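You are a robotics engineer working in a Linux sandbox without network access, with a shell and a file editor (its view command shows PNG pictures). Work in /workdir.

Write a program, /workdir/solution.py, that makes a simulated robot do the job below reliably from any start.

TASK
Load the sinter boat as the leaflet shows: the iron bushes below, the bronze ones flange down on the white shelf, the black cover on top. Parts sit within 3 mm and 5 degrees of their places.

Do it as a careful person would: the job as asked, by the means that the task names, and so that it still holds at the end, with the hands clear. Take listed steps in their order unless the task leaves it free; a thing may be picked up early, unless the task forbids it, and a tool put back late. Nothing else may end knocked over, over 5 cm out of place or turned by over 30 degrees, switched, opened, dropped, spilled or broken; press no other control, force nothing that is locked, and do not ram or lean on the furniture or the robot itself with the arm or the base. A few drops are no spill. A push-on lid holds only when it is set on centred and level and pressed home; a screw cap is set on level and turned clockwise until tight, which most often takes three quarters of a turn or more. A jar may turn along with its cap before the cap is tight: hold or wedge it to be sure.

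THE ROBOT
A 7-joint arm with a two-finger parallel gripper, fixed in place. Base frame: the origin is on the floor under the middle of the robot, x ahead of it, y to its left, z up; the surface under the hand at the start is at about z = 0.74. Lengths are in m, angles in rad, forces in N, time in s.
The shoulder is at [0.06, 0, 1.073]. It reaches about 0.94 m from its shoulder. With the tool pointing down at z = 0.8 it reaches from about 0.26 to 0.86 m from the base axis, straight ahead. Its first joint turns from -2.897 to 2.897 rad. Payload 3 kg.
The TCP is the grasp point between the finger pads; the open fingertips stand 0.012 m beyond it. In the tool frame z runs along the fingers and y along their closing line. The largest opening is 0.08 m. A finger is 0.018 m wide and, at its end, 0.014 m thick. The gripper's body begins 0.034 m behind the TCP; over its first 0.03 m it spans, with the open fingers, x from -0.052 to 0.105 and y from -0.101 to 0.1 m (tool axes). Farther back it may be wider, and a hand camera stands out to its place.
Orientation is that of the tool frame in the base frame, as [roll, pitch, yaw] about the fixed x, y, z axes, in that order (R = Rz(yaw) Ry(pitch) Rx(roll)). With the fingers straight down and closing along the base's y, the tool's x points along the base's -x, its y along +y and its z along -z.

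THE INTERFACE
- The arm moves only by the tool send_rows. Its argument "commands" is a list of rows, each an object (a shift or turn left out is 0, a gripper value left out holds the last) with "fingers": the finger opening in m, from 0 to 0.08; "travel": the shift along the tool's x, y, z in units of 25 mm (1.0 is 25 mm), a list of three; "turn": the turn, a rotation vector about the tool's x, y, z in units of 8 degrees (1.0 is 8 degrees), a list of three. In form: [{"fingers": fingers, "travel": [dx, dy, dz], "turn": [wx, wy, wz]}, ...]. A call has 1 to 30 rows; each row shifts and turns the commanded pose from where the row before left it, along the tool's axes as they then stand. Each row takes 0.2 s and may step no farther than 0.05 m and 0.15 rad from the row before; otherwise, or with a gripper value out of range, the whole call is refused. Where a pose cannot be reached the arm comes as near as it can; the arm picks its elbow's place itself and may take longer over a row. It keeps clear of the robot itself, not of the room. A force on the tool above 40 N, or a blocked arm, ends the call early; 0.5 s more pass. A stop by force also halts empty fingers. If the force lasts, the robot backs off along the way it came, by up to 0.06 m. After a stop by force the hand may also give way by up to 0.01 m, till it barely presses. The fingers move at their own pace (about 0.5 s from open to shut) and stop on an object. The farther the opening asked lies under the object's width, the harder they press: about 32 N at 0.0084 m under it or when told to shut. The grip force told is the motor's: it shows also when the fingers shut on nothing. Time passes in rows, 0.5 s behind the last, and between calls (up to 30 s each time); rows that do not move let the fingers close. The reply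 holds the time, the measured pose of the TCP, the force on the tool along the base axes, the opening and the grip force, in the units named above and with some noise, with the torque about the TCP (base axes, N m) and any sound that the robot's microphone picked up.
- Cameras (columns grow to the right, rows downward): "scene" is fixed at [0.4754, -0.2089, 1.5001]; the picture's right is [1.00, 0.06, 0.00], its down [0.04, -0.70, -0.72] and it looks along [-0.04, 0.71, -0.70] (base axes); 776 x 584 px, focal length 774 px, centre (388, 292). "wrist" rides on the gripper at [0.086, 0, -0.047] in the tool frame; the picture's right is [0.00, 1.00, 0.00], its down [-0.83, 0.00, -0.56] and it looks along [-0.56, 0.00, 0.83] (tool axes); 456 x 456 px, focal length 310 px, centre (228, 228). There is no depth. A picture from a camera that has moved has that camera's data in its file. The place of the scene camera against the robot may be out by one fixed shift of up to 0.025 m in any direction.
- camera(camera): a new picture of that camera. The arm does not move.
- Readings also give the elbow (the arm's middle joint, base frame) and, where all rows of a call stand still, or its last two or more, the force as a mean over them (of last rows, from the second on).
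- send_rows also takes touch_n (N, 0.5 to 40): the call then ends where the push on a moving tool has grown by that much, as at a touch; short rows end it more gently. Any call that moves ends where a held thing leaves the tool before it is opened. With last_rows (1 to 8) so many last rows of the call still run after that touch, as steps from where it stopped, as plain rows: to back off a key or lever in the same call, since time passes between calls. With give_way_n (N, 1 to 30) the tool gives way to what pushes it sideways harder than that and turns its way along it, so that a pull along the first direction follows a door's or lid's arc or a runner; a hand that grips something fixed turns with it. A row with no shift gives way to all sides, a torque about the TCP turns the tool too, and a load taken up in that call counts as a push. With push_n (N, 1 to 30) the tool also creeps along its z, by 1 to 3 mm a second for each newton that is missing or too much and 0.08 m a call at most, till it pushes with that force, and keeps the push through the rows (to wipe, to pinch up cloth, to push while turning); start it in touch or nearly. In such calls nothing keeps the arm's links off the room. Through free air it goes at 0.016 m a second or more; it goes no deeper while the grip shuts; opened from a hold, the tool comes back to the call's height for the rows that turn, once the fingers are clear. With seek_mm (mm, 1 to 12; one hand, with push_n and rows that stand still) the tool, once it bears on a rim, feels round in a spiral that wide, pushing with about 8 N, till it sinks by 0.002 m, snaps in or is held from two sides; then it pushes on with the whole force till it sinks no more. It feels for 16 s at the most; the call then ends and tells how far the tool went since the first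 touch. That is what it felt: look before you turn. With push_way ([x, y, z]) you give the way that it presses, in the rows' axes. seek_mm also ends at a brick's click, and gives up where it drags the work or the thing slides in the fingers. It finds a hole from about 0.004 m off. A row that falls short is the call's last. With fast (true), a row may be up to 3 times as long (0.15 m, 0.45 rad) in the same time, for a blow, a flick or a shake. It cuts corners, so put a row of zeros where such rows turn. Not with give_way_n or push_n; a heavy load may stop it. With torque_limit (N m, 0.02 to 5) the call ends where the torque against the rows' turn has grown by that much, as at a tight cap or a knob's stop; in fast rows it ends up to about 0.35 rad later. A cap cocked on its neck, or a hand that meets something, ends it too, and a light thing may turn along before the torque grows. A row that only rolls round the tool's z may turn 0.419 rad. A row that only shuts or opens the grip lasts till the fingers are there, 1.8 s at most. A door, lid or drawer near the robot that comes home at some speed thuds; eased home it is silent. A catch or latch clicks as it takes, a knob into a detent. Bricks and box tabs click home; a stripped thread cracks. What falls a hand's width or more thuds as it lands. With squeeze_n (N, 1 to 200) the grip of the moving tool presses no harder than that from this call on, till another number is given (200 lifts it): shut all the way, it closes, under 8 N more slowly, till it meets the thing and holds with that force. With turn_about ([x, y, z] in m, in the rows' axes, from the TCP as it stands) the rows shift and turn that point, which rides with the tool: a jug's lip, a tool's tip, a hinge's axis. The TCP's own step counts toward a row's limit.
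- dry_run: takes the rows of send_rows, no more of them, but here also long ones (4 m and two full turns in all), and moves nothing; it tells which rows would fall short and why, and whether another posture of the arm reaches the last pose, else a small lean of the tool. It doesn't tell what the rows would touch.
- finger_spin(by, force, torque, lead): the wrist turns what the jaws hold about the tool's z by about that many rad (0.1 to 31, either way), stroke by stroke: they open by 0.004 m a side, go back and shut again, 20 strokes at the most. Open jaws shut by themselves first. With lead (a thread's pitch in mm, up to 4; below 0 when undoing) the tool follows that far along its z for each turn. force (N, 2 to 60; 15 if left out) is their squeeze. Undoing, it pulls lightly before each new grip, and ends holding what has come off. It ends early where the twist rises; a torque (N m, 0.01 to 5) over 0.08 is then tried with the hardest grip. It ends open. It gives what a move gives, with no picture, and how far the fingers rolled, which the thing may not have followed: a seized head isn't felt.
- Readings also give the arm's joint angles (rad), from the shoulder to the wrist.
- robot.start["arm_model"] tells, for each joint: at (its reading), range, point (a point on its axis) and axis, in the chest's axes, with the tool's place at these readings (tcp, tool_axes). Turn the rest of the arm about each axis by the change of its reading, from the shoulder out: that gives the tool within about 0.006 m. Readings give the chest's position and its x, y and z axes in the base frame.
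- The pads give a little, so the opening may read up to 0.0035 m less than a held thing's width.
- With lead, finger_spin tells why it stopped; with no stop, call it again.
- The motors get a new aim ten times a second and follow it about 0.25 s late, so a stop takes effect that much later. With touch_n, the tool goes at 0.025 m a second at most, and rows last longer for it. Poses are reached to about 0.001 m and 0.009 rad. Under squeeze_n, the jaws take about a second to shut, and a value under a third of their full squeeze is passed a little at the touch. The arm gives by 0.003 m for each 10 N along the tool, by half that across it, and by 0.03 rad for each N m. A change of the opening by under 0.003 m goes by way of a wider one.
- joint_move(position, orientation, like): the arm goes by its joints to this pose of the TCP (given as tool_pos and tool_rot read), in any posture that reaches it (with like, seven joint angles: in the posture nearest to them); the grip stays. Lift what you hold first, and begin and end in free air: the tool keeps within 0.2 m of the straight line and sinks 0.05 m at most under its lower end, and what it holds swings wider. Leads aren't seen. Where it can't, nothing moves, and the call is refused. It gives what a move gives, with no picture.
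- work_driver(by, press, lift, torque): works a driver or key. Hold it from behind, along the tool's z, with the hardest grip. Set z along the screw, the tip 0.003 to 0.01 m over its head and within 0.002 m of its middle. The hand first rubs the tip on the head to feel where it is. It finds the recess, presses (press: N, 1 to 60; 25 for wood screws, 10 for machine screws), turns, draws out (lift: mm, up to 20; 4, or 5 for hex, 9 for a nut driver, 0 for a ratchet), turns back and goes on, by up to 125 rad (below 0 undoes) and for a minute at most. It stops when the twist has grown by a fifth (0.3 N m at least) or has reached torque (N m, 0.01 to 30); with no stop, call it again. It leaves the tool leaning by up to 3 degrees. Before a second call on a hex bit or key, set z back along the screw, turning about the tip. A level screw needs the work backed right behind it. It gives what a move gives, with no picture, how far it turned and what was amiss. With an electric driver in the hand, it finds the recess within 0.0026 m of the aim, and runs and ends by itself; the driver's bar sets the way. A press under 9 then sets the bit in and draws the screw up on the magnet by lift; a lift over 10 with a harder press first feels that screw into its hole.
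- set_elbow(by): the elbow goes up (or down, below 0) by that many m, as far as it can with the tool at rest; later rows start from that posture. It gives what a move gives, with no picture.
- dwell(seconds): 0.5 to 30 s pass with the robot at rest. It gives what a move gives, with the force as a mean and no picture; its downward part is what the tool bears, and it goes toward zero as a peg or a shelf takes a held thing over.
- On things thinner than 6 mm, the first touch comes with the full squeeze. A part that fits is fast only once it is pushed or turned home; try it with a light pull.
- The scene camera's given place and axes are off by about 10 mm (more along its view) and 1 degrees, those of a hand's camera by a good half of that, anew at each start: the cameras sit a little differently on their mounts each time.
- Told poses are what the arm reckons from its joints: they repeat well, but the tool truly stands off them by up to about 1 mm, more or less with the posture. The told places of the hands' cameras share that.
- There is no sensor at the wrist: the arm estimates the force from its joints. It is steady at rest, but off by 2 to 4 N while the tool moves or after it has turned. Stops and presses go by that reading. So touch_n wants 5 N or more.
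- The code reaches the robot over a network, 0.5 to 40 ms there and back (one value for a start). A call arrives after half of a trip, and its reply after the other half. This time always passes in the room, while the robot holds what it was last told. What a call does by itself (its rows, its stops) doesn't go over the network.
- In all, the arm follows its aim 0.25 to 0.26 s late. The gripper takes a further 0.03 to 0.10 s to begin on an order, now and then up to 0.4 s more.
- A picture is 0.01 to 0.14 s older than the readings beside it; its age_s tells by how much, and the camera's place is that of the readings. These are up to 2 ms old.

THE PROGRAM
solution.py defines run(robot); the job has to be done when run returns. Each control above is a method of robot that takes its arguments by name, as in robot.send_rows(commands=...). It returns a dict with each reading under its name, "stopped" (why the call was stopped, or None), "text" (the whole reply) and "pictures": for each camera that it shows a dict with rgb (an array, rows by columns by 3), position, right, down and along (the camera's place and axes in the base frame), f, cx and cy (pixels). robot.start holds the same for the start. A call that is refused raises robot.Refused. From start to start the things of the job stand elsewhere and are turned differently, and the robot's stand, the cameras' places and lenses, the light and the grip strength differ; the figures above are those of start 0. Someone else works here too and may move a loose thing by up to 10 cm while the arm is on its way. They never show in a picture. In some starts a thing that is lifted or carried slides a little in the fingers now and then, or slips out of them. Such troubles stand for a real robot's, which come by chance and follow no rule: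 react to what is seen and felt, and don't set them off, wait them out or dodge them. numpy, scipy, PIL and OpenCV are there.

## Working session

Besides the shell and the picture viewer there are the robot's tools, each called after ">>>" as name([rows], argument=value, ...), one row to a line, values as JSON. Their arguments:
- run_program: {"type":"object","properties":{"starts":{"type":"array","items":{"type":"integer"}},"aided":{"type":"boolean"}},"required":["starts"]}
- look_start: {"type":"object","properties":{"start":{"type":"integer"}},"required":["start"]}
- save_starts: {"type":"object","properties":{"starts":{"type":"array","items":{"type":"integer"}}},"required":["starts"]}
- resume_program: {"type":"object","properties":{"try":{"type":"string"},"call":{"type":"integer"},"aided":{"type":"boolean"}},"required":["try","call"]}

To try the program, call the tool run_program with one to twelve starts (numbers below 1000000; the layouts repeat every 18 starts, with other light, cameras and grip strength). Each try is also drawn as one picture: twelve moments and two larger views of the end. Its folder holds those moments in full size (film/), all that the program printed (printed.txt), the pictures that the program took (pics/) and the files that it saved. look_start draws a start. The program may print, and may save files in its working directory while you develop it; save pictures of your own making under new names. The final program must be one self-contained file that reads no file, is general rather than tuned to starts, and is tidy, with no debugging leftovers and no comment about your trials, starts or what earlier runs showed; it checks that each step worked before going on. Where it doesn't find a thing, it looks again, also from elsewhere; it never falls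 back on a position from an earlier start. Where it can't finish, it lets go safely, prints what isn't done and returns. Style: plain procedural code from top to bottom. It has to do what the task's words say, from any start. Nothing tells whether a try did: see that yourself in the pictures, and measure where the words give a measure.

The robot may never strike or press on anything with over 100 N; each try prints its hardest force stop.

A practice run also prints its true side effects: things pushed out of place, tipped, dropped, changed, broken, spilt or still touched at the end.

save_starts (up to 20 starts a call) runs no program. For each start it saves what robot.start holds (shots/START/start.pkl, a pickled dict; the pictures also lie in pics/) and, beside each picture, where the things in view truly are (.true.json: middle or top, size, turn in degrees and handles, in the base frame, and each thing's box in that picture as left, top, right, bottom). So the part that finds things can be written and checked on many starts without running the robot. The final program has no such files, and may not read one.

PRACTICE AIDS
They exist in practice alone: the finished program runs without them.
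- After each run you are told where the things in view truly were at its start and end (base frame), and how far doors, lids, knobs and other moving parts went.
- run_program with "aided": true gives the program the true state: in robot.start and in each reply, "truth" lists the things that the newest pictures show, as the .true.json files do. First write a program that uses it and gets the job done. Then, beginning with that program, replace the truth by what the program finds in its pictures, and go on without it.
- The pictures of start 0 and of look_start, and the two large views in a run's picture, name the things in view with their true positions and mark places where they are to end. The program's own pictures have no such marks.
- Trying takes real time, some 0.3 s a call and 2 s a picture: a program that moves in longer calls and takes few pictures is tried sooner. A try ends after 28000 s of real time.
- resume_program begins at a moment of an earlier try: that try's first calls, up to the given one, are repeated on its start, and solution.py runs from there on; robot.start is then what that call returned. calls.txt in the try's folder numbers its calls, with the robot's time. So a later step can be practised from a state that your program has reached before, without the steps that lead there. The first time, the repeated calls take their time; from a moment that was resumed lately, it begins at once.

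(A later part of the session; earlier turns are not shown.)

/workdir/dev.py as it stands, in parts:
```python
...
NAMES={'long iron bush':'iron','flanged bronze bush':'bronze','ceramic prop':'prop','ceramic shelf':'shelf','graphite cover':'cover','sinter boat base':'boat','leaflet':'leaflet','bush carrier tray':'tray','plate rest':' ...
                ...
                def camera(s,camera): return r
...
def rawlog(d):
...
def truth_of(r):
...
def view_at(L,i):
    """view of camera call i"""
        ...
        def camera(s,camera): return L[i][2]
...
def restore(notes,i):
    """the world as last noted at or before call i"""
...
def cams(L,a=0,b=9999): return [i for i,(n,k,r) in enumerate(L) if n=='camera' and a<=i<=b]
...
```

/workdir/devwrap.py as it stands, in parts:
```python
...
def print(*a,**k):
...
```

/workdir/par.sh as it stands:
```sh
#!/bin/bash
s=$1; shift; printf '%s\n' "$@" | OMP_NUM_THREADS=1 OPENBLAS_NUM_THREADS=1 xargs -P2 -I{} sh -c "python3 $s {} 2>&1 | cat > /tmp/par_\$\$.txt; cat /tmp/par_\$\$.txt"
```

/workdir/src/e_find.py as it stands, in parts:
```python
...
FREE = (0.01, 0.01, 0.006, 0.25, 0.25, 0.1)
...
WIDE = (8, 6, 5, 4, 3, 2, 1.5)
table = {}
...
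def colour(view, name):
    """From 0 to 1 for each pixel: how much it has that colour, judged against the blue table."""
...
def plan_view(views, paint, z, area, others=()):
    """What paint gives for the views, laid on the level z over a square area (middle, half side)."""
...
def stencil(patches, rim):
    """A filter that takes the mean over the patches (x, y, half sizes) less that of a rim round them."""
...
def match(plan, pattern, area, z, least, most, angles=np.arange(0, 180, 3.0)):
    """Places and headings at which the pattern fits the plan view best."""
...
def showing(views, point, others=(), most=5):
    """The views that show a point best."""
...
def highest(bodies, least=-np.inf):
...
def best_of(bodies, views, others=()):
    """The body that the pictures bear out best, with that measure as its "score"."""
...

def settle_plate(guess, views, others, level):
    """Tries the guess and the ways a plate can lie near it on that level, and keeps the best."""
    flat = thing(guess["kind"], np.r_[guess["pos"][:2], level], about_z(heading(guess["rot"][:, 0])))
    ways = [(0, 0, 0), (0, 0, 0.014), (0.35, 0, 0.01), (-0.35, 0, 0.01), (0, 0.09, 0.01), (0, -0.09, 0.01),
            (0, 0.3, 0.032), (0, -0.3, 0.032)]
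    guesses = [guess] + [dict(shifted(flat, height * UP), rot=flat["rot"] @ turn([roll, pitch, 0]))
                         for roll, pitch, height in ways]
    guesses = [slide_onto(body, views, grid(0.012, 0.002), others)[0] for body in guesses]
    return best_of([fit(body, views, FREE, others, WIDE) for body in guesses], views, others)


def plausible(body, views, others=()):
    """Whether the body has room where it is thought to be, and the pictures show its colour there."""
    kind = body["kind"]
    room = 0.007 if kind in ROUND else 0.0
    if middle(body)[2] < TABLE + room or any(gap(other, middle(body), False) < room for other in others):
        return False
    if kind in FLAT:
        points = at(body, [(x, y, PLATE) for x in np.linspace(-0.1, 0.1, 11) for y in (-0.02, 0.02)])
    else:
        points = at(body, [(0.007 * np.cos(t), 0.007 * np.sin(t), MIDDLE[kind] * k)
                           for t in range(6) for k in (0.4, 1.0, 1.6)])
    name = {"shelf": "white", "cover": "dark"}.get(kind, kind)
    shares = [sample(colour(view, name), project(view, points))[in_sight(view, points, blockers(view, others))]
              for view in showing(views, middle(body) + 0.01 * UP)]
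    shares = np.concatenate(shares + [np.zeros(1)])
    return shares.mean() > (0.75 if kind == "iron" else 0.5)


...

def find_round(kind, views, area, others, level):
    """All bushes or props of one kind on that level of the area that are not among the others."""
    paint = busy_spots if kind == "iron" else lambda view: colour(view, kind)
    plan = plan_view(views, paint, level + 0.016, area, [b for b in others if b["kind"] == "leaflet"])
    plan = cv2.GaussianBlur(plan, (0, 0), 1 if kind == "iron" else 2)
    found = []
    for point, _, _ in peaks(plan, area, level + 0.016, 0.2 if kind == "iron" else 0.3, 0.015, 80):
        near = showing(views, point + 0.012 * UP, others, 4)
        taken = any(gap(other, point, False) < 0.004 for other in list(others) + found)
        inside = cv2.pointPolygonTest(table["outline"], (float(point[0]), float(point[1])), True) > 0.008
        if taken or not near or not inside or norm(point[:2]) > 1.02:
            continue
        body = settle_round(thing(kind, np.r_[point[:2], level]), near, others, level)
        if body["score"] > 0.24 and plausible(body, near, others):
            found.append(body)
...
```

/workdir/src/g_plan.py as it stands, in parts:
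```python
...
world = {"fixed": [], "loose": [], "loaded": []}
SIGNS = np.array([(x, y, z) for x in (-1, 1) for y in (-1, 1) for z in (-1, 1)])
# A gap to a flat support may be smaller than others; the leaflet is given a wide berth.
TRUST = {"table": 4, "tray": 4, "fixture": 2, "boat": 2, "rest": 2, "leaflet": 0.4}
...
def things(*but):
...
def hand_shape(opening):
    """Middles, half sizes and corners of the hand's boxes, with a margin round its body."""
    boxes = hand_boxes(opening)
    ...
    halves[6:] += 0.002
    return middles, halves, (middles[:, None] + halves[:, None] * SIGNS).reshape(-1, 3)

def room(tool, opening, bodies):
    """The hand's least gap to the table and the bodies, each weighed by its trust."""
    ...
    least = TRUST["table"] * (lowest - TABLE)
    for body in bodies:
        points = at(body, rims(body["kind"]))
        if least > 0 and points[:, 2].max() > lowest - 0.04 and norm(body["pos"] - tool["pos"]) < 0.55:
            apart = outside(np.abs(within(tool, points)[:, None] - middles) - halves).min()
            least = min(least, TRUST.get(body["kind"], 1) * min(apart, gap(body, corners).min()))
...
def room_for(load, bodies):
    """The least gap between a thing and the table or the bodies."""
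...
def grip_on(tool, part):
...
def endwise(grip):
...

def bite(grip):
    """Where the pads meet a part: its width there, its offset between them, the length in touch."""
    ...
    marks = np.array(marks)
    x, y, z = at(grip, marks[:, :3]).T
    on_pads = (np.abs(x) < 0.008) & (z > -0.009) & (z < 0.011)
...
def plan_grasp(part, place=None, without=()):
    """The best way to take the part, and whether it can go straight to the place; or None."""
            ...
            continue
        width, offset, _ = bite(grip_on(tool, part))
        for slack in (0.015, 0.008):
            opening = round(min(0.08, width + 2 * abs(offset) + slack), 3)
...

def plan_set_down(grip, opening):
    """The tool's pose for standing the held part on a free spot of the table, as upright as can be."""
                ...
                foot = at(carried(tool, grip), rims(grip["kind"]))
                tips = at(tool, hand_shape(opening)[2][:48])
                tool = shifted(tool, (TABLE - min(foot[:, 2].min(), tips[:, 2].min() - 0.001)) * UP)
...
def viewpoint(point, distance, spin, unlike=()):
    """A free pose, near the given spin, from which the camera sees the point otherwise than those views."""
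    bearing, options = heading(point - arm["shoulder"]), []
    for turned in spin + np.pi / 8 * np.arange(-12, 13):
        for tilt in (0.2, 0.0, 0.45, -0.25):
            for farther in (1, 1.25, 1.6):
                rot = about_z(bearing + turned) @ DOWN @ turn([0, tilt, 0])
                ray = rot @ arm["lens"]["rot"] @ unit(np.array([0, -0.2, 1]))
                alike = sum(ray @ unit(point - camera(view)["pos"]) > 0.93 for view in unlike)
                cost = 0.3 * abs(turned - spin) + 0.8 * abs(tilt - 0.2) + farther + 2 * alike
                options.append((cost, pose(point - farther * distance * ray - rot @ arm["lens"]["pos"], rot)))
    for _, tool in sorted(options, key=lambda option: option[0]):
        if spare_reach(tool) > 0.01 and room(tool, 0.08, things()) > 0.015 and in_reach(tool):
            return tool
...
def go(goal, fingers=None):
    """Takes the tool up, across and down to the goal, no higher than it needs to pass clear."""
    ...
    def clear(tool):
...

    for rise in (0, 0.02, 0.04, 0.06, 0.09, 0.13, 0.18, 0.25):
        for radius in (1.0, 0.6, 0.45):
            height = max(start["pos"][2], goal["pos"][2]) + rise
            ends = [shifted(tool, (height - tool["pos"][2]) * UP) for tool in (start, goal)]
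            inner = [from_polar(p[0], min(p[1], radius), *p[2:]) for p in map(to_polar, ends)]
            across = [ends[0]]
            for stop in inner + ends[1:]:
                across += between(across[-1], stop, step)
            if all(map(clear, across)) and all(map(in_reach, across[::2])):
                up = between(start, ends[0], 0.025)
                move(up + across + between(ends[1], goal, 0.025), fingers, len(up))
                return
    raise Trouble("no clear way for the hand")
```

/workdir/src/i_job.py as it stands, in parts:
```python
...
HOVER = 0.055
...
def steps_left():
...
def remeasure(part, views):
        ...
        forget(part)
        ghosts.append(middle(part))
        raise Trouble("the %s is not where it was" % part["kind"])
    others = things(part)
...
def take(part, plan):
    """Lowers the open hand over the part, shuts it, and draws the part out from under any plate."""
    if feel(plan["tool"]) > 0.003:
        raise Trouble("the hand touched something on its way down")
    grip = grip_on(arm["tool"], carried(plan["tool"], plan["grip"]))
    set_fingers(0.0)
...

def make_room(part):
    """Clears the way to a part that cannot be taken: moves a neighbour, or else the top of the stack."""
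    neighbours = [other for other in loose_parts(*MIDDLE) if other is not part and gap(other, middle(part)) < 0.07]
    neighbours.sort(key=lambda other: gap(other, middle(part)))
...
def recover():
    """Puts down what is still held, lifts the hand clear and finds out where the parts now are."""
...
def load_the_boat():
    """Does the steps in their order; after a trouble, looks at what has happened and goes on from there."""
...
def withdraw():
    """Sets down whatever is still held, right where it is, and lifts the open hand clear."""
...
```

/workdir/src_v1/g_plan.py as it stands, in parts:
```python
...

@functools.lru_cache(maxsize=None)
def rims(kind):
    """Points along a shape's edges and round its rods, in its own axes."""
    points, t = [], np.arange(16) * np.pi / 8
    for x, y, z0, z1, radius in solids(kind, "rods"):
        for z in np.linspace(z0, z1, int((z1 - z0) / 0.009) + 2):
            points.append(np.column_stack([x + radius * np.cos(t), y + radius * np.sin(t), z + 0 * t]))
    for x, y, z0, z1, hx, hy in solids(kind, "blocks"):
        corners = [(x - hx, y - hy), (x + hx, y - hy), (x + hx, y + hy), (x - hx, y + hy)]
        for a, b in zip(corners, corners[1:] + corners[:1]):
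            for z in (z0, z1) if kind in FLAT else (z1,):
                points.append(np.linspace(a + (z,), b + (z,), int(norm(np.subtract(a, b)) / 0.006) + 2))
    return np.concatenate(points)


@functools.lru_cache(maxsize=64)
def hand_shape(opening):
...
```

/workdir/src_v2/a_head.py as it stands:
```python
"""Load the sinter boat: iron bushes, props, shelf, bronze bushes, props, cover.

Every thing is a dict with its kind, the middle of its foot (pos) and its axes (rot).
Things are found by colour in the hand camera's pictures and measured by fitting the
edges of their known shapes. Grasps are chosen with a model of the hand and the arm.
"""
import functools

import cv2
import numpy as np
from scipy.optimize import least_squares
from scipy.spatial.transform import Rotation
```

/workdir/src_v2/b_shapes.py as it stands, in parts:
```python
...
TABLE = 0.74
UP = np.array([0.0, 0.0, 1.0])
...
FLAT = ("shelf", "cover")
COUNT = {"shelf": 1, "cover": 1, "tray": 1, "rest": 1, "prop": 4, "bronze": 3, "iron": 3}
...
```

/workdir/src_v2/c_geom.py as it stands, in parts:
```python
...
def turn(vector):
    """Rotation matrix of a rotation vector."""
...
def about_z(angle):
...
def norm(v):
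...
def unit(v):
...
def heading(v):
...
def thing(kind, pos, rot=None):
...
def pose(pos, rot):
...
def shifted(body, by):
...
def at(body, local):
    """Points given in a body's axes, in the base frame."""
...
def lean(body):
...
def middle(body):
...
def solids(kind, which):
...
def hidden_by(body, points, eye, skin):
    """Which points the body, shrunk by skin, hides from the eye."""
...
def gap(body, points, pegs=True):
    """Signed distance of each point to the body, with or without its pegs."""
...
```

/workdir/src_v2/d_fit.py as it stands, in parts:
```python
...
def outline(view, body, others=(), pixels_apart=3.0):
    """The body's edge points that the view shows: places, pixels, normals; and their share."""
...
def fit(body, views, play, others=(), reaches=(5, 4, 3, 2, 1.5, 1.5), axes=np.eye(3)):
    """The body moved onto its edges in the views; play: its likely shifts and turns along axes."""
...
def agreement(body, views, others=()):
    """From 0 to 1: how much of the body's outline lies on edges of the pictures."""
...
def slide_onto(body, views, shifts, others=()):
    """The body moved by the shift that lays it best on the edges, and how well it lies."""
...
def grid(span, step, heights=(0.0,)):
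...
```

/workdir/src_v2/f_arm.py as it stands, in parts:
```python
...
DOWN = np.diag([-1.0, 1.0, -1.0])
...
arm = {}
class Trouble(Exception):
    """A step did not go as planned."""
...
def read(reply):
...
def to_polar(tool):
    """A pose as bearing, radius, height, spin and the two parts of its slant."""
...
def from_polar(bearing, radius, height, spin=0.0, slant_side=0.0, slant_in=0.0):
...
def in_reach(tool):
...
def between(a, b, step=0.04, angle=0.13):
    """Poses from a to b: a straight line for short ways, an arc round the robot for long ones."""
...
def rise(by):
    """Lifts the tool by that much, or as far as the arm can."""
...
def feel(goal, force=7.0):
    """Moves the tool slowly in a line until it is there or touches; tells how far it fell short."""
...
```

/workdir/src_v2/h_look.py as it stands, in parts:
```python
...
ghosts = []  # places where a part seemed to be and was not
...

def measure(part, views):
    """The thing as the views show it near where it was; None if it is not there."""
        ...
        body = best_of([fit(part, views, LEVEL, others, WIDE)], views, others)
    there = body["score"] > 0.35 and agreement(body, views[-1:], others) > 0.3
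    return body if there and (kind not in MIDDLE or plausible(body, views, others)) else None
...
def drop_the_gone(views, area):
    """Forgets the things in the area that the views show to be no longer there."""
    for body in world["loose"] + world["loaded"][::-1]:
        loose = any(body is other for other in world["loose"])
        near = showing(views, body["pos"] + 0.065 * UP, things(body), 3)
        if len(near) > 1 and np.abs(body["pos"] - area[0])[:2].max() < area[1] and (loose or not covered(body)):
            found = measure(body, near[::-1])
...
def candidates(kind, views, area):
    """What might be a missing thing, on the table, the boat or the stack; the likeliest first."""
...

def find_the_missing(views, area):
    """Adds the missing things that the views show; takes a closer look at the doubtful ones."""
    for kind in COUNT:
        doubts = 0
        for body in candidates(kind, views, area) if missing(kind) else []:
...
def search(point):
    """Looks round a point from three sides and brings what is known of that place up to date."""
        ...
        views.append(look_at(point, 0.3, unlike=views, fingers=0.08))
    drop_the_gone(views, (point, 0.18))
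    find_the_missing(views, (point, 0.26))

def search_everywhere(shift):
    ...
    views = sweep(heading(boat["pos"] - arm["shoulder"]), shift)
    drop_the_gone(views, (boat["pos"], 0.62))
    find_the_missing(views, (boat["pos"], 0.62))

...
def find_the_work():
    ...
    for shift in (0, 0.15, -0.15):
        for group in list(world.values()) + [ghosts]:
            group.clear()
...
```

View /workdir/v/a.png

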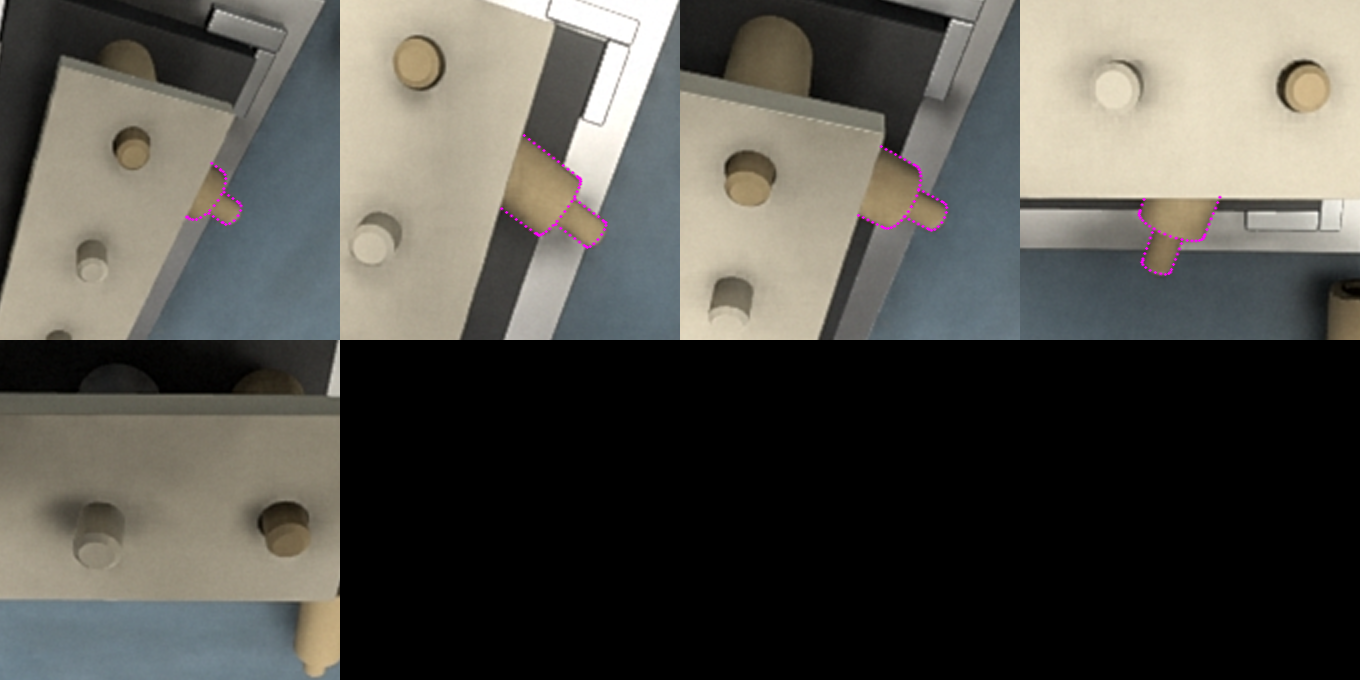

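```bash
cd /workdir && rm -rf src_v3 && cp -r src src_v3 && python3 - <<'E'
def sub(p,a,b):
    s=open(p).read(); assert s.count(a)==1,(p,a,s.count(a)); open(p,'w').write(s.replace(a,b))
g='src/g_plan.py'; h='src/h_look.py'; j='src/i_job.py'; e='src/e_find.py'
# collision hole
sub(g,'''SIGNS = np.array([(x, y, z) for x in (-1, 1) for y in (-1, 1) for z in (-1, 1)])
''','''snags = []  # poses of the tool from which taking a part went wrong
BOX_MARKS = np.array([(x, y, z) for x in (-1, 1) for y in (-1, 1) for z in np.linspace(-1, 1, 4)])
''')
sub(g,'''"""Middles, half sizes and corners of the hand's boxes, with a margin round its body."""''','''"""Middles, half sizes and edge points of the hand's boxes, with a margin round its body."""''')
sub(g,'halves[:, None] * SIGNS)','halves[:, None] * BOX_MARKS)')
sub(g,'tips = at(tool, hand_shape(opening)[2][:48])','tips = at(tool, hand_shape(opening)[2])')
# snags
sub(g,'''        width, offset, _ = bite(grip_on(tool, part))
''','''        cost += 4 * sum(norm(tool["pos"] - snag["pos"]) < 0.015 and abs(tool["rot"][:, 1] @ snag["rot"][:, 1]) > 0.9
                        for snag in snags)
        width, offset, _ = bite(grip_on(tool, part))
''')
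sub(j,'''    if feel(plan["tool"]) > 0.003:
''','''    if feel(plan["tool"]) > 0.003:
        snags.append(plan["tool"])
''')
sub(j,'''        ghosts.append(middle(part))
        raise Trouble("the fingers did''','''        snags.append(plan["tool"])
        ghosts.append(middle(part))
        raise Trouble("the fingers did''')
sub(h,'+ [ghosts]:','+ [ghosts, snags]:')
# views that are not blocked by a plate
sub(g,'''    bearing, options = heading(point - arm["shoulder"]), []
''','''    bearing, options = heading(point - arm["shoulder"]), []
    plates = [body for body in things() if body["kind"] in FLAT and 0.004 < gap(body, point) < 0.1]
''')
sub(g,'''            for farther in (1, 1.25, 1.6):
                rot = about_z(bearing + turned) @ DOWN @ turn([0, tilt, 0])
                ray = rot @ arm["lens"]["rot"] @ unit(np.array([0, -0.2, 1]))
                alike = sum(ray @ unit(point - camera(view)["pos"]) > 0.93 for view in unlike)
                cost = 0.3 * abs(turned - spin) + 0.8 * abs(tilt - 0.2) + farther + 2 * alike
''','''            rot = about_z(bearing + turned) @ DOWN @ turn([0, tilt, 0])
            ray = rot @ arm["lens"]["rot"] @ unit(np.array([0, -0.2, 1]))
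            alike = sum(ray @ unit(point - camera(view)["pos"]) > 0.93 for view in unlike)
            hidden = any(hidden_by(plate, point[None], point - distance * ray, -0.003)[0] for plate in plates)
            for farther in (1, 1.25, 1.6):
                cost = 0.3 * abs(turned - spin) + 0.8 * abs(tilt - 0.2) + farther + 2 * alike + 3 * hidden
''')
sub(h,'''def measure(part, views):''','''def telling(views, body, others):
    """The views that would show a fair share of the body's outline."""
    return [view for view in views if outline(view, body, others)[3] > 0.2]


def measure(part, views):''')
sub(h,'agreement(body, views[-1:], others) > 0.3','agreement(body, telling(views, body, others)[-1:], others) > 0.3')
sub(h,'''    for body in world["loose"] + world["loaded"][::-1]:
        loose = any(body is other for other in world["loose"])
        near = showing(views, body["pos"] + 0.065 * UP, things(body), 3)
''','''    for body in world["loose"] + ([] if any(map(missing, FLAT)) else world["loaded"][::-1]):
        loose = any(body is other for other in world["loose"])
        near = showing(telling(views, body, things(body)), body["pos"] + 0.065 * UP, things(body), 3)
''')
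sub(h,'''def find_the_missing(views, area):''','''def find_the_missing(views, area, kinds=tuple(COUNT)):''')
sub(h,'''    for kind in COUNT:
        doubts = 0''','''    for kind in kinds:
        doubts = 0''')
sub(h,'''    drop_the_gone(views, (point, 0.18))
''','''    find_the_missing(views, (point, 0.26), FLAT)
    drop_the_gone(views, (point, 0.18))
''')
sub(h,'''    drop_the_gone(views, (boat["pos"], 0.62))
''','''    find_the_missing(views, (boat["pos"], 0.62), FLAT)
    drop_the_gone(views, (boat["pos"], 0.62))
''')
# go: ends that cannot rise to the full height
sub(g,'''    for rise in (0, 0.02, 0.04, 0.06, 0.09, 0.13, 0.18, 0.25):
        for radius in (1.0, 0.6, 0.45):
            height = max(start["pos"][2], goal["pos"][2]) + rise
            ends = [shifted(tool, (height - tool["pos"][2]) * UP) for tool in (start, goal)]
            inner = [from_polar(p[0], min(p[1], radius), *p[2:]) for p in map(to_polar, ends)]
            across = [ends[0]]
            for stop in inner + ends[1:]:
                across += between(across[-1], stop, step)
            if all(map(clear, across)) and all(map(in_reach, across[::2])):
                up = between(start, ends[0], 0.025)
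                move(up + across + between(ends[1], goal, 0.025), fingers, len(up))
                return
''','''    rises = (0, 0.02, 0.04, 0.06, 0.09, 0.13, 0.18, 0.25)
    for steepest, lift, radius in itertools.product((1.0, 0.06, 0.0), rises, (1.0, 0.6, 0.45)):
        height = max(start["pos"][2], goal["pos"][2]) + lift
        ends = [shifted(tool, min(steepest, height - tool["pos"][2]) * UP) for tool in (start, goal)]
        inner = [from_polar(p[0], min(p[1], radius), height, *p[3:]) for p in map(to_polar, ends)]
        across = [ends[0]]
        for stop in inner + ends[1:]:
            across += between(across[-1], stop, step)
        if all(map(clear, across)) and all(map(in_reach, across[::2])):
            up = between(start, ends[0], 0.025)
            return move(up + across + between(ends[1], goal, 0.025), fingers, len(up))
''')
sub('src/a_head.py','import functools\n','import functools\nimport itertools\n')
# pushing a hemmed plate
sub(g,'''def plan_set_down(grip, opening):''','''def on_the_table(points):
    return min(cv2.pointPolygonTest(table["outline"], (float(x), float(y)), True) for x, y, _ in points) > 0.008


def plan_push(plate):
    """The first and last pose of a push with shut fingers after which the plate can be taken; or None."""
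    others = things(plate)
    sides = [(-0.105, 0, 0), (0.105, 0, 0), (0, -0.027, 0), (0, 0.027, 0)]
    for length, side in itertools.product((0.045, 0.08, 0.13, 0.18), sides):
        way, edge = unit((plate["pos"] - at(plate, side)) * [1, 1, 0]), at(plate, side)
        slid = [shifted(plate, k * length * way + 0.002 * UP) for k in np.linspace(0.1, 1, 10)]
        if (min(room_for(body, others) for body in slid) < min(0, room_for(plate, others)) - 0.002
                or not on_the_table(at(slid[-1], sides))):
            continue
        for spin, tilt in itertools.product(np.pi / 2 * np.arange(4), (0, 0.3, -0.3)):
            rot = about_z(heading(way) + spin) @ DOWN @ turn([0, tilt, 0])
            tips = hand_shape(0.0)[2][:2 * len(BOX_MARKS)] @ rot.T
            first = pose(edge - ((tips @ way).max() + 0.006) * way + (0.002 - tips[:, 2].min()) * UP, rot)
            last = shifted(first, (length + 0.006) * way)
            if (all(room(tool, 0.0, others) > 0.002 and in_reach(tool) for tool in [first] + between(first, last, 0.01))
                    and plan_grasp(shifted(plate, length * way), None, [plate])):
                return first, last
    return None


def plan_set_down(grip, opening):''')
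sub(e,'''        inside = cv2.pointPolygonTest(table["outline"], (float(point[0]), float(point[1])), True) > 0.008
        if taken or not near or not inside or''','''        if taken or not near or not on_the_table([point]) or''')
s=open(g).read(); a=s.index('def on_the_table'); b=s.index('def plan_push'); f=s[a:b]; open(g,'w').write(s[:a]+s[b:])
sub(e,'def find_round(',f+'def find_round(')
sub(j,'''def make_room(part):
    """Clears the way to a part that cannot be taken: moves a neighbour, or else the top of the stack."""
''','''def push_free(plate):
    """Slides a plate to where the fingers can get round it; tells whether there was a way."""
    plan = plan_push(plate)
    if plan:
        go(shifted(plan[0], HOVER * UP), 0.0)
        if feel(plan[0]) > 0.003:
            raise Trouble("the hand touched something on its way down")
        feel(plan[1], 12)
        plate["pos"] = plate["pos"] + (arm["tool"]["pos"] - plan[0]["pos"]) * [1, 1, 0]
        rise(HOVER)
        search(plate["pos"])
    return bool(plan)


def make_room(part):
    """Clears the way to a part that cannot be taken: slides it, moves a neighbour or the top of the stack."""
    if part["kind"] in FLAT and push_free(part):
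        return
''')
E
cat > t32.py <<'E'
exec(open('dev.py').read())
for d,c,kind in (('runs/024_start215',197,'shelf'),('runs/024_start201',356,'cover')):
    L,N=rawlog(d); arm.clear(); view_at(L,cams(L,c-6,c)[-1]); restore(N,c); arm['held']=None
    p=[b for b in world['loose'] if b['kind']==kind][0]; t=time.time()
    g=plan_grasp(p); print(kind,p['pos'],np.degrees(lean(p)),g and (g['cost'],g['grip']['pos'],g['opening']),time.time()-t)
    r=plan_push(p); print(r and (r[0]['pos'],r[1]['pos'],to_polar(r[0])),time.time()-t)
view_at(L,cams(L)[-1]); arm['aim']=arm['tool']; print(to_polar(arm['tool']))
def move(p,*a): print('path',len(p),[q['pos'].round(2).tolist() for q in p[::4]])
go(arm['home'],0.08)
E
python3 t32.py
```

```text
shelf [ 0.7151 -0.3846  0.7536] 0.19271581129439092 None 14.155613899230957
(array([ 0.6772, -0.2702,  0.7675]), array([ 0.72  , -0.3993,  0.7675]), array([-0.4127,  0.6737,  0.7675, -0.8384,  0.    ,  0.    ])) 179.5472424030304
cover [0.7555 0.0471 0.74  ] 0.0006634464002824094 None 8.693474054336548
(array([ 0.7484, -0.0787,  0.754 ]), array([ 0.7513, -0.0278,  0.754 ]), array([-0.1137,  0.6928,  0.754 ,  3.1989,  0.    ,  0.    ])) 17.51700234413147
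[0.0665 0.7221 0.8791 3.1406 0.0038 0.248 ]
path 38 [[0.78, 0.05, 0.9], [0.76, 0.05, 0.96], [0.66, 0.04, 1.06], [0.64, -0.04, 1.06], [0.6, -0.12, 1.06], [0.56, -0.19, 1.06], [0.51, -0.25, 1.06], [0.45, -0.29, 1.06], [0.39, -0.33, 1.06], [0.34, -0.35, 1.06]]
```

```bash
cd /workdir && python3 - <<'E'
def sub(p,a,b):
    s=open(p).read(); assert s.count(a)==1,(p,a,s.count(a)); open(p,'w').write(s.replace(a,b))
g='src/g_plan.py'
s=open(g).read(); a=s.index('def bite(grip):'); b=s.index('    x, y, z = at(grip, marks[:, :3]).T')
s=s[:a]+'''@functools.lru_cache(maxsize=None)
def pad_marks(kind, by_the_ends):
    """Points of a part that the pads may meet, each with the radius of the part round it."""
    if kind in FLAT:
        return np.array([(x, y, z, 0) for x in np.arange(-0.104, 0.105, 0.004)
                         for y in (-0.027, 0.027) for z in np.arange(0, 0.009, 0.002)])
    if by_the_ends:
        return np.array([(k * x, k * y, z, 0) for x, y, z in rims(kind) for k in (0.6, 0.8, 1)])
    return np.array([(0, 0, z, radius) for _, _, z0, z1, radius in solids(kind, "rods")
                     for z in np.arange(z0, z1, 0.001)])


def bite(grip):
    """Where the pads meet a part: its width there, its offset between them, the length in touch."""
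    marks = pad_marks(grip["kind"], endwise(grip))
'''+s[b:]
open(g,'w').write(s)
E
cat mkresume.py p_go.py; python3 -m cProfile -s tottime t32.py | head -18 | cut -c1-150
```

```text
# usage: mkresume.py rundir call probe.py   -> solution.py that restores the state noted at that call and runs probe()
import sys,pickle,base64,zlib,glob
d,c,f=sys.argv[1],int(sys.argv[2]),sys.argv[3]
L,N=pickle.load(open(d+'/log.pkl','rb'))
st={}
for cc,tag,(w,m,t,h) in N:
    if cc<=c:
        st.update(world=w,mount=m,held=h)
        if t: st['table']=t
s0=dict(L[0][2]); s0.pop('truth',None); p=dict(s0['pictures']['wrist']); import numpy as np; p['rgb']=np.zeros((8,8,3),np.uint8); s0['pictures']={'wrist':p}
st['start']=s0; st['last']={k:v for k,v in [r for n,k,r in L[:c+1] if 'tool_pos' in r][-1].items() if k not in('pictures','truth')}
blob=base64.b64encode(zlib.compress(pickle.dumps(st))).decode()
src=''.join(open(x).read() for x in sorted(glob.glob('src/[a-z]_*.py')))
src+='''
def run(robot):
    import pickle,base64,zlib
    st=pickle.loads(zlib.decompress(base64.b64decode(%r)))
    class R: start=st['start']
    connect(R); arm['robot']=robot; read(st['last']); arm['aim']=arm['tool']
    world.update(st['world']); mount.update(st['mount']); table.update(st['table']); arm['held']=st['held']
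    REC.log[0]=('start',{},dict(st['start'],truth=[])); _note('found')
    probe(robot)
'''%blob
open('solution.py','w').write(src+open(f).read()+open('devwrap.py').read())

def probe(robot):
    load_the_boat(); withdraw(); print('Done' if not steps_left() else 'Not done %d'%len(steps_left()))
shelf [ 0.7151 -0.3846  0.7536] 0.19271581129439092 None 13.941843032836914
(array([ 0.6772, -0.2702,  0.7675]), array([ 0.72  , -0.3993,  0.7675]), array([-0.4127,  0.6737,  0.7675, -0.8384,  0.    ,  0.    ])) 151.3136601448
cover [0.7555 0.0471 0.74  ] 0.0006634464002824094 None 4.488976716995239
(array([ 0.7484, -0.0787,  0.754 ]), array([ 0.7513, -0.0278,  0.754 ]), array([-0.1137,  0.6928,  0.754 ,  3.1989,  0.    ,  0.    ])) 8.095123052597
[0.0665 0.7221 0.8791 3.1406 0.0038 0.248 ]
path 38 [[0.78, 0.05, 0.9], [0.76, 0.05, 0.96], [0.66, 0.04, 1.06], [0.64, -0.04, 1.06], [0.6, -0.12, 1.06], [0.56, -0.19, 1.06], [0.51, -0.25, 1.06],
         56048006 function calls (56030355 primitive calls) in 162.610 seconds

   Ordered by: internal time

   ncalls  tottime  percall  cumtime  percall filename:lineno(function)
  3406803   50.654    0.000   50.654    0.000 {method 'reduce' of 'numpy.ufunc' objects}
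    71150   18.923    0.000  125.329    0.002 g_plan.py:26(room)
  2228213   11.227    0.000   11.227    0.000 {built-in method numpy._core._multiarray_umath.c_einsum}
   300773   10.679    0.000   43.876    0.000 c_geom.py:108(gap)
  1464523    8.905    0.000    9.296    0.000 c_geom.py:55(at)
  1248626    8.554    0.000   70.244    0.000 c_geom.py:103(outside)
  2228213    8.047    0.000   22.236    0.000 c_geom.py:18(norm)
```

```bash
cd /workdir && python3 - <<'E'
def sub(p,a,b):
    s=open(p).read(); assert s.count(a)==1,(p,a,s.count(a)); open(p,'w').write(s.replace(a,b))
g='src/g_plan.py'
sub(g,'''    for body in bodies:
        points = at(body, rims(body["kind"]))
        if least > 0 and points[:, 2].max() > lowest - 0.04 and norm(body["pos"] - tool["pos"]) < 0.55:
''','''    for body in sorted(bodies, key=lambda body: norm(body["pos"] - tool["pos"])):
        if least <= 0 or norm(body["pos"] - tool["pos"]) > 0.55:
            break
        points = at(body, rims(body["kind"]))
        if points[:, 2].max() > lowest - 0.04:
''')
E
python3 t32.py | cut -c1-200; python3 mkresume.py runs/024_start215 184 p_go.py
```

```text
shelf [ 0.7151 -0.3846  0.7536] 0.19271581129439092 None 2.8340795040130615
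(array([ 0.6772, -0.2702,  0.7675]), array([ 0.72  , -0.3993,  0.7675]), array([-0.4127,  0.6737,  0.7675, -0.8384,  0.    ,  0.    ])) 38.67949438095093
cover [0.7555 0.0471 0.74  ] 0.0006634464002824094 None 2.1333956718444824
(array([ 0.7484, -0.0787,  0.754 ]), array([ 0.7513, -0.0278,  0.754 ]), array([-0.1137,  0.6928,  0.754 ,  3.1989,  0.    ,  0.    ])) 4.668553113937378
[0.0665 0.7221 0.8791 3.1406 0.0038 0.248 ]
path 38 [[0.78, 0.05, 0.9], [0.76, 0.05, 0.96], [0.66, 0.04, 1.06], [0.64, -0.04, 1.06], [0.6, -0.12, 1.06], [0.56, -0.19, 1.06], [0.51, -0.25, 1.06], [0.45, -0.29, 1.06], [0.39, -0.33, 1.06], [0.34, 
```

>>> resume_program(try="runs/024_start215", call=184, aided=true)

```text
start 215: the program ran to its end; ended at 860 s after 186 calls; force stops 0; side effects: none; picture: runs/025_start215/film.png
truly, at the start (base frame, m): long iron bush middle [0.849, -0.071, 0.754], turned -159.0 degrees; flanged bronze bush middle [0.616, 0.116, 0.751], turned -145.0 degrees; long iron bush middle [0.85, 0.061, 0.754], turned 173.0 degrees; flanged bronze bush middle [0.864, 0.124, 0.757], turned -150.0 degrees; long iron bush middle [0.636, 0.35, 0.754], turned 156.0 degrees; flanged bronze bush middle [0.697, 0.219, 0.755], turned -119.0 degrees; ceramic prop middle [0.524, -0.463, 0.77], turned -94.0 degrees; ceramic prop middle [0.568, -0.081, 0.77], turned -93.0 degrees; ceramic prop middle [0.636, -0.243, 0.77], turned -48.0 degrees; ceramic prop middle [0.829, -0.133, 0.77], turned -4.0 degrees; ceramic shelf middle [0.692, -0.44, 0.764], turned -70.0 degrees; graphite cover middle [0.771, -0.384, 0.758], turned -70.0 degrees
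truly, at the end (base frame, m): long iron bush middle [0.701, -0.13, 0.774], turned -164.0 degrees; flanged bronze bush middle [0.701, -0.085, 0.823], turned -157.0 degrees; long iron bush middle [0.701, -0.039, 0.774], turned 124.0 degrees; flanged bronze bush middle [0.701, -0.133, 0.823], turned -70.0 degrees; long iron bush middle [0.701, -0.084, 0.774], turned 125.0 degrees; flanged bronze bush middle [0.701, -0.041, 0.823], turned 153.0 degrees; ceramic prop middle [0.701, 0.002, 0.842], turned -49.0 degrees; ceramic prop middle [0.701, -0.173, 0.79], turned -83.0 degrees; ceramic prop middle [0.701, 0.003, 0.79], turned -26.0 degrees; ceramic prop middle [0.701, -0.174, 0.842], turned 52.0 degrees; ceramic shelf middle [0.701, -0.086, 0.814], turned -90.0 degrees; graphite cover middle [0.701, -0.085, 0.86], turned -90.0 degrees
Done
clock 860 real 379 cpu 106 calls 187
```

```bash
cd /workdir; cut -c1-150 runs/025_start215/out.txt | grep -v "seat\|seen" | head -20; python3 - <<'E'
exec(open('dev.py').read())
L,N=rawlog('runs/025_start215')
for i,(n,k,r) in enumerate(L[:70]):
    if k.get('touch_n'): print(i,k['touch_n'],r['tool_pos'],r['contact_force'],r['grip_width'],(r['stopped'] or '')[:20])
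last=None
for i in cams(L,0,70):
    s=[(t['name'][-5:],t['centre'],t['yaw'],t['tilt']) for t in truth_of(L[i][2]) if t['name'] in('ceramic shelf','plate rest')]
    if s!=last and len(s)==2: print(i,s); last=s
E
```

```text
   missing []
#41 t552 cover (0.776 -0.388 0.753) lean 0 s0.84 | cost 4.8 spin 2.4 tilt 7 open 69/53.8 DETOUR
#54 t599 shelf (0.757 -0.507 0.749) lean 5 s0.75 | cost 5.5 spin 2.5 tilt 32 open 69/53.8 DETOUR
#73 t647 shelf (0.441 -0.543 0.740) lean 0 s0.78 | cost 0.8 spin 0.0 tilt 0 open 79/53.8
   grip [ 0.298 -0.29   0.203] 0.3
#91 t681 bronze (0.616 0.115 0.740) lean 0 s0.78 | cost 0.1 spin 1.6 tilt 0 open 35/19.0
#108 t713 bronze (0.700 0.218 0.744) lean 17 s0.76 | cost 0.2 spin 2.8 tilt 0 open 35/19.3
#123 t742 bronze (0.866 0.124 0.745) lean 0 s0.75 | cost 0.8 spin 0.0 tilt -8 open 35/18.8
#138 t772 prop (0.524 -0.463 0.740) lean 0 s0.81 | cost 0.0 spin 1.6 tilt 0 open 37/21.0
#154 t803 prop (0.829 -0.134 0.740) lean 0 s0.79 | cost 0.1 spin 0.8 tilt 0 open 37/21.0
#175 t838 cover (0.513 -0.309 0.740) lean 0 s0.87 | cost 0.4 spin 1.6 tilt 0 open 69/53.5
   grip [-0.298 -0.172  0.216] 0.6
Done
clock 860 real 379 cpu 106 calls 187
13 7.0 [0.6777, -0.2702, 0.7675] [-0.5, 0.8, 0.9] 0.0 
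14 12 [0.7021, -0.3361, 0.7673] [0.4, -1.1, 0.2] 0.0 
15 12 [0.7197, -0.399, 0.7679] [-0.4, 0.5, -1.0] 0.0 
40 7.0 [0.7723, -0.3775, 0.759] [-0.2, -1.5, 1.3] 0.0689 
43 6 [0.5191, -0.2994, 0.753] [-0.9, -0.4, 0.9] 0.0538 stopped in row 15: t
53 7.0 [0.7537, -0.4958, 0.7598] [-0.1, -0.8, -0.9] 0.0686 
57 6 [0.4482, -0.5517, 0.7546] [-0.1, -0.4, -0.1] 0.0538 stopped in row 15: t
2 [('shelf', [0.715, -0.384, 0.764], -72.0, 0), (' rest', [0.734, -0.395, 0.747], -71.0, 0)]
18 [('shelf', [0.758, -0.507, 0.76], -71.0, 5), (' rest', [0.737, -0.403, 0.747], -69.0, 0)]
47 [('shelf', [0.758, -0.507, 0.76], -71.0, 5), (' rest', [0.738, -0.403, 0.747], -69.0, 0)]
62 [('shelf', [0.442, -0.542, 0.75], 126.0, 0), (' rest', [0.738, -0.402, 0.747], -69.0, 0)]
```

```bash
cd /workdir && cat > t33.py <<'E'
# plate finder on the three views after each dropped plate
exec(open('dev.py').read())
import re
for d in sys.argv[1:]:
    txt=open(d+'/out.txt').read()
    hits=re.findall(r'DROP (shelf|cover).*\nTROUBLE (\d+)',txt)
    if not hits: continue
    L,N=rawlog(d)
    for kind,c in hits:
        c=int(c); arm.clear(); I=cams(L,c)[:3]; V=[view_at(L,i) for i in I]; restore(N,c); arm['held']=None
        T=[t for i in I for t in truth_of(L[i][2]) if NAMES.get(t['name'])==kind][-1]
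        pt=np.r_[L[c][2]['tool_pos'][:2],TABLE+0.02]; t0=time.time()
        F=candidates(kind,V,(pt,0.26))
        print(d[5:],c,kind,T['centre'],T['yaw'],T['tilt'],'|',' '.join('%.0fmm:%.2f'%(1000*norm(at(b,[0,0,.01 if kind=='shelf' else .004])-T['centre']),b['score']) for b in F[:4]),'%.0fs'%(time.time()-t0))
E
./par.sh t33.py runs/020_* runs/024_*
```

```text
020_start144 143 shelf [0.541, 0.598, 0.752] -28.0 2 | 1mm:0.74 2s
020_start154 196 shelf [0.582, -0.208, 0.769] -82.0 13 | 1mm:0.71 1s
024_start201 315 cover [0.756, 0.047, 0.744] -93.0 180 | 1mm:0.86 3s
024_start205 182 shelf [0.492, -0.568, 0.75] 127.0 0 | 1mm:0.73 1s
024_start205 207 shelf [0.6, -0.135, 0.814] -90.0 0 | 2mm:0.48 4s
024_start215 176 shelf [0.715, -0.384, 0.764] -72.0 0 | 1mm:0.73 1s
024_start212 200 shelf [0.655, -0.105, 0.805] -79.0 18 |  5s
```

```bash
cd /workdir && python3 - <<'E'
def sub(p,a,b):
    s=open(p).read(); assert s.count(a)==1,(p,a,s.count(a)); open(p,'w').write(s.replace(a,b))
e='src/e_find.py'
s=open(e).read(); a=s.index('def settle_plate'); b=s.index('def plausible')
s=s[:a]+'''def settle_plate(guess, views, others, level):
    """Tries the guess and the ways a plate can lie near it on that level, and keeps the best."""
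    flat = thing(guess["kind"], np.r_[guess["pos"][:2], level], about_z(heading(guess["rot"][:, 0])))

    def lying(roll, pitch, height, yaw=0.0):
        return dict(shifted(flat, height * UP), rot=flat["rot"] @ about_z(yaw) @ turn([roll, pitch, 0]))

    def settled(bodies):
        return best_of([fit(body, views, FREE, others, WIDE) for body in bodies], views, others)

    ways = [(0, 0, 0), (0, 0, 0.014), (0.35, 0, 0.01), (-0.35, 0, 0.01), (0, 0.09, 0.01), (0, -0.09, 0.01)]
    near = grid(0.012, 0.002)
    best = settled(slide_onto(body, views, near, others)[0] for body in [guess] + [lying(*way) for way in ways])
    if best["score"] > 0.55:
        return best
    propped = [lying(0, pitch, 0.105 * abs(pitch), yaw) for pitch in (-0.45, -0.3, -0.18, 0.18, 0.3, 0.45)
               for yaw in (-0.1, -0.05, 0, 0.05, 0.1)]
    far = grid(0.021, 0.003) * [5, 1, 0] @ flat["rot"].T
    likeliest = sorted((slide_onto(body, views, far, others) for body in propped), key=lambda option: -option[1])
    return highest([best, settled(slide_onto(body, views, near, others)[0] for body, _ in likeliest[:6])])


'''+s[b:]
open(e,'w').write(s)
E
./par.sh t33.py runs/020_* runs/024_*
```

```text
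020_start144 143 shelf [0.541, 0.598, 0.752] -28.0 2 | 1mm:0.74 3s
020_start154 196 shelf [0.582, -0.208, 0.769] -82.0 13 | 1mm:0.71 1s
024_start201 315 cover [0.756, 0.047, 0.744] -93.0 180 | 1mm:0.86 223mm:0.40 4s
024_start205 182 shelf [0.492, -0.568, 0.75] 127.0 0 | 1mm:0.73 1s
024_start205 207 shelf [0.6, -0.135, 0.814] -90.0 0 | 2mm:0.48 5s
024_start215 176 shelf [0.715, -0.384, 0.764] -72.0 0 | 1mm:0.73 1s
024_start212 200 shelf [0.655, -0.105, 0.805] -79.0 18 |  8s
```

```bash
cd /workdir && python3 - <<'E'
def sub(p,a,b):
    s=open(p).read(); assert s.count(a)==1,(p,a,s.count(a)); open(p,'w').write(s.replace(a,b))
e='src/e_find.py'
s=open(e).read(); a=s.index('    propped = [lying'); b=s.index('def plausible')
s=s[:a]+'''    propped = [lying(0, pitch, height, yaw) for pitch in (-0.45, -0.3, -0.18, 0.18, 0.3, 0.45)
               for height in (0.008, 0.03) for yaw in (-0.05, 0, 0.05)]
    far = grid(0.1, 0.005) * [1, 0.2, 0]
    far = far[::2]
    likeliest = sorted((slide_onto(body, views, far @ body["rot"].T, others) for body in propped),
                       key=lambda option: -option[1])
    return highest([best, settled(body for body, _ in likeliest[:6])])


'''+s[b:]
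open(e,'w').write(s)
E
./par.sh t33.py runs/024_start212 runs/024_start201; python3 - <<'E'
exec(open('/workdir/dev.py').read())
import os; os.chdir('/workdir')
L,N=rawlog('runs/024_start212'); V=[view_at(L,i) for i in (204,206,208)]; restore(N,200); arm['held']=None
for s in (1,-1):
    R=about_z(np.radians(-79))@turn([0,s*np.radians(18),0]); b=thing('shelf',np.array([0.655,-0.105,0.805])-0.01*R[:,2],R)
    o=things(); f=fit(b,V,FREE,o,WIDE); print(agreement(b,V,o),agreement(f,V,o),f['pos'],plausible(f,V,o),[round(outline(v,f,o)[3],2) for v in V])
boat=world['fixed'][0]; area=(boat['pos'],0.18); lev=0.812
plan=plan_view(V,lambda v:colour(v,'white'),lev+0.016,area,things())
for p,a in match(plan,stencil([(0,0,0.105,0.027)],0.7),area,lev,0.05,2):
    b=settle_plate(thing('shelf',p,about_z(a)),V,o,lev); print(p,b['pos'],b['score'],np.degrees(lean(b)))
print([len(match(plan,stencil([(0,0,0.105,0.027)],0.7),area,lev,x,4)) for x in (.3,.4,.5)])
E
```

```text
024_start201 315 cover [0.756, 0.047, 0.744] -93.0 180 | 1mm:0.86 4s
024_start212 200 shelf [0.655, -0.105, 0.805] -79.0 18 | 1mm:0.72 17s
0.43338013817344023 0.7203697264516911 [ 0.6555 -0.1013  0.7958] True [np.float64(0.72), np.float64(0.77), np.float64(1.0)]
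0.11529512192462496 0.13986212869816791 [ 0.6564 -0.1081  0.7954] True [np.float64(0.58), np.float64(0.72), np.float64(0.78)]
[ 0.6386 -0.0183  0.812 ] [ 0.6555 -0.1013  0.7958] 0.7197985101761083 18.30232566888633
[0.8186 0.0297 0.812 ] [0.8331 0.0246 0.8359] 0.2643656857715336 21.3276046421706
[1, 1, 0]
```

```bash
cd /workdir && python3 - <<'E'
def sub(p,a,b):
    s=open(p).read(); assert s.count(a)==1,(p,a,s.count(a)); open(p,'w').write(s.replace(a,b))
sub('src/e_find.py','''    far = grid(0.1, 0.005) * [1, 0.2, 0]
    far = far[::2]
''','''    far = grid(0.1, 0.007) * [1, 0.2, 0]
''')
E
./par.sh t33.py runs/024_start212 runs/024_start205;  ./par.sh t8.py runs/019_start1{08,09,16,20} runs/024_start2{00,05} | cut -c1-200; python3 mkresume.py runs/024_start212 200 p_go.py; cat > p_rec.py <<'E'

def probe(robot):
    arm['site']=arm['tool']['pos']; recover()
    load_the_boat(); withdraw(); print('Done' if not steps_left() else 'Not done %d'%len(steps_left()))
E
python3 mkresume.py runs/024_start212 200 p_rec.py
```

```text
024_start205 182 shelf [0.492, -0.568, 0.75] 127.0 0 | 1mm:0.73 1s
024_start205 207 shelf [0.6, -0.135, 0.814] -90.0 0 | 2mm:0.48 8s
024_start212 200 shelf [0.655, -0.105, 0.805] -79.0 18 | 1mm:0.72 17s
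019_start108 sh:73 | co:86 X38 | tr:73 | re:79 | pr:80 79 73 72 | br:67 63 58 | ir:71 68 62 [] 36s
019_start109 sh:62 | co:80 X39 X37 | tr:80 | re:66 | pr:75 71 71 64 | br:69 67 40 | ir:65 60 58 [] 55s
019_start120 sh:74 | co:86 X41 X40 | tr:84 | re:73 | pr:83 77 76 72 X29 | br:77 72 69 | ir:75 70 69 X24 [] 36s
019_start116 sh:66 | co:81 X40 X38 | tr:80 | re:63 | pr:76 68 67 65 | br:70 61 51 | ir:75 70 52 X37 X26 [] 58s
024_start200 sh:75 | co:88 X36 | tr:83 X39 | re:81 | pr:85 79 77 71 | br:82 79 69 | ir:70 69 66 X31 [] 31s
024_start205 sh:74 | co:85 X39 X35 | tr:81 | re:77 | pr:78 74 73 74 | br:69 54 52 | ir:65 62 52 X35 X27 [] 47s
```

>>> resume_program(try="runs/024_start212", call=200, aided=true)

```text
start 212: the program ran to its end; ended at 899 s after 166 calls; force stops 0; side effects: none; picture: runs/026_start212/film.png
truly, at the start (base frame, m): long iron bush middle [0.461, 0.433, 0.754], turned 171.0 degrees; flanged bronze bush middle [0.463, 0.127, 0.751], turned -1.0 degrees; long iron bush middle [0.804, 0.396, 0.76], turned 113.0 degrees; flanged bronze bush middle [0.781, -0.015, 0.751], turned -24.0 degrees; long iron bush middle [0.716, 0.36, 0.76], turned -74.0 degrees; flanged bronze bush middle [0.833, 0.249, 0.751], turned 151.0 degrees; ceramic prop middle [0.495, -0.331, 0.77], turned 71.0 degrees; ceramic prop middle [0.532, 0.095, 0.77], turned 151.0 degrees; ceramic prop middle [0.806, -0.119, 0.77], turned 125.0 degrees; ceramic prop middle [0.537, -0.062, 0.77], turned 102.0 degrees; ceramic shelf middle [0.614, -0.268, 0.764], turned -70.0 degrees; graphite cover middle [0.698, -0.237, 0.758], turned -70.0 degrees
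truly, at the end (base frame, m): long iron bush middle [0.651, 0.065, 0.774], turned 133.0 degrees; flanged bronze bush middle [0.651, 0.064, 0.823], turned -18.0 degrees; long iron bush middle [0.651, 0.019, 0.774], turned 161.0 degrees; flanged bronze bush middle [0.651, 0.111, 0.823], turned -72.0 degrees; long iron bush middle [0.651, 0.111, 0.774], turned -128.0 degrees; flanged bronze bush middle [0.651, 0.018, 0.823], turned -122.0 degrees; ceramic prop middle [0.65, -0.023, 0.79], turned 108.0 degrees; ceramic prop middle [0.651, 0.152, 0.79], turned 140.0 degrees; ceramic prop middle [0.651, 0.152, 0.842], turned 180.0 degrees; ceramic prop middle [0.65, -0.023, 0.842], turned -9.0 degrees; ceramic shelf middle [0.651, 0.064, 0.814], turned -90.0 degrees; graphite cover middle [0.651, 0.065, 0.86], turned -90.0 degrees
Done
clock 899 real 455 cpu 157 calls 167
```

```bash
cd /workdir; python3 mkresume.py runs/024_start201 315 p_rec.py
```

```text
(no output)
```

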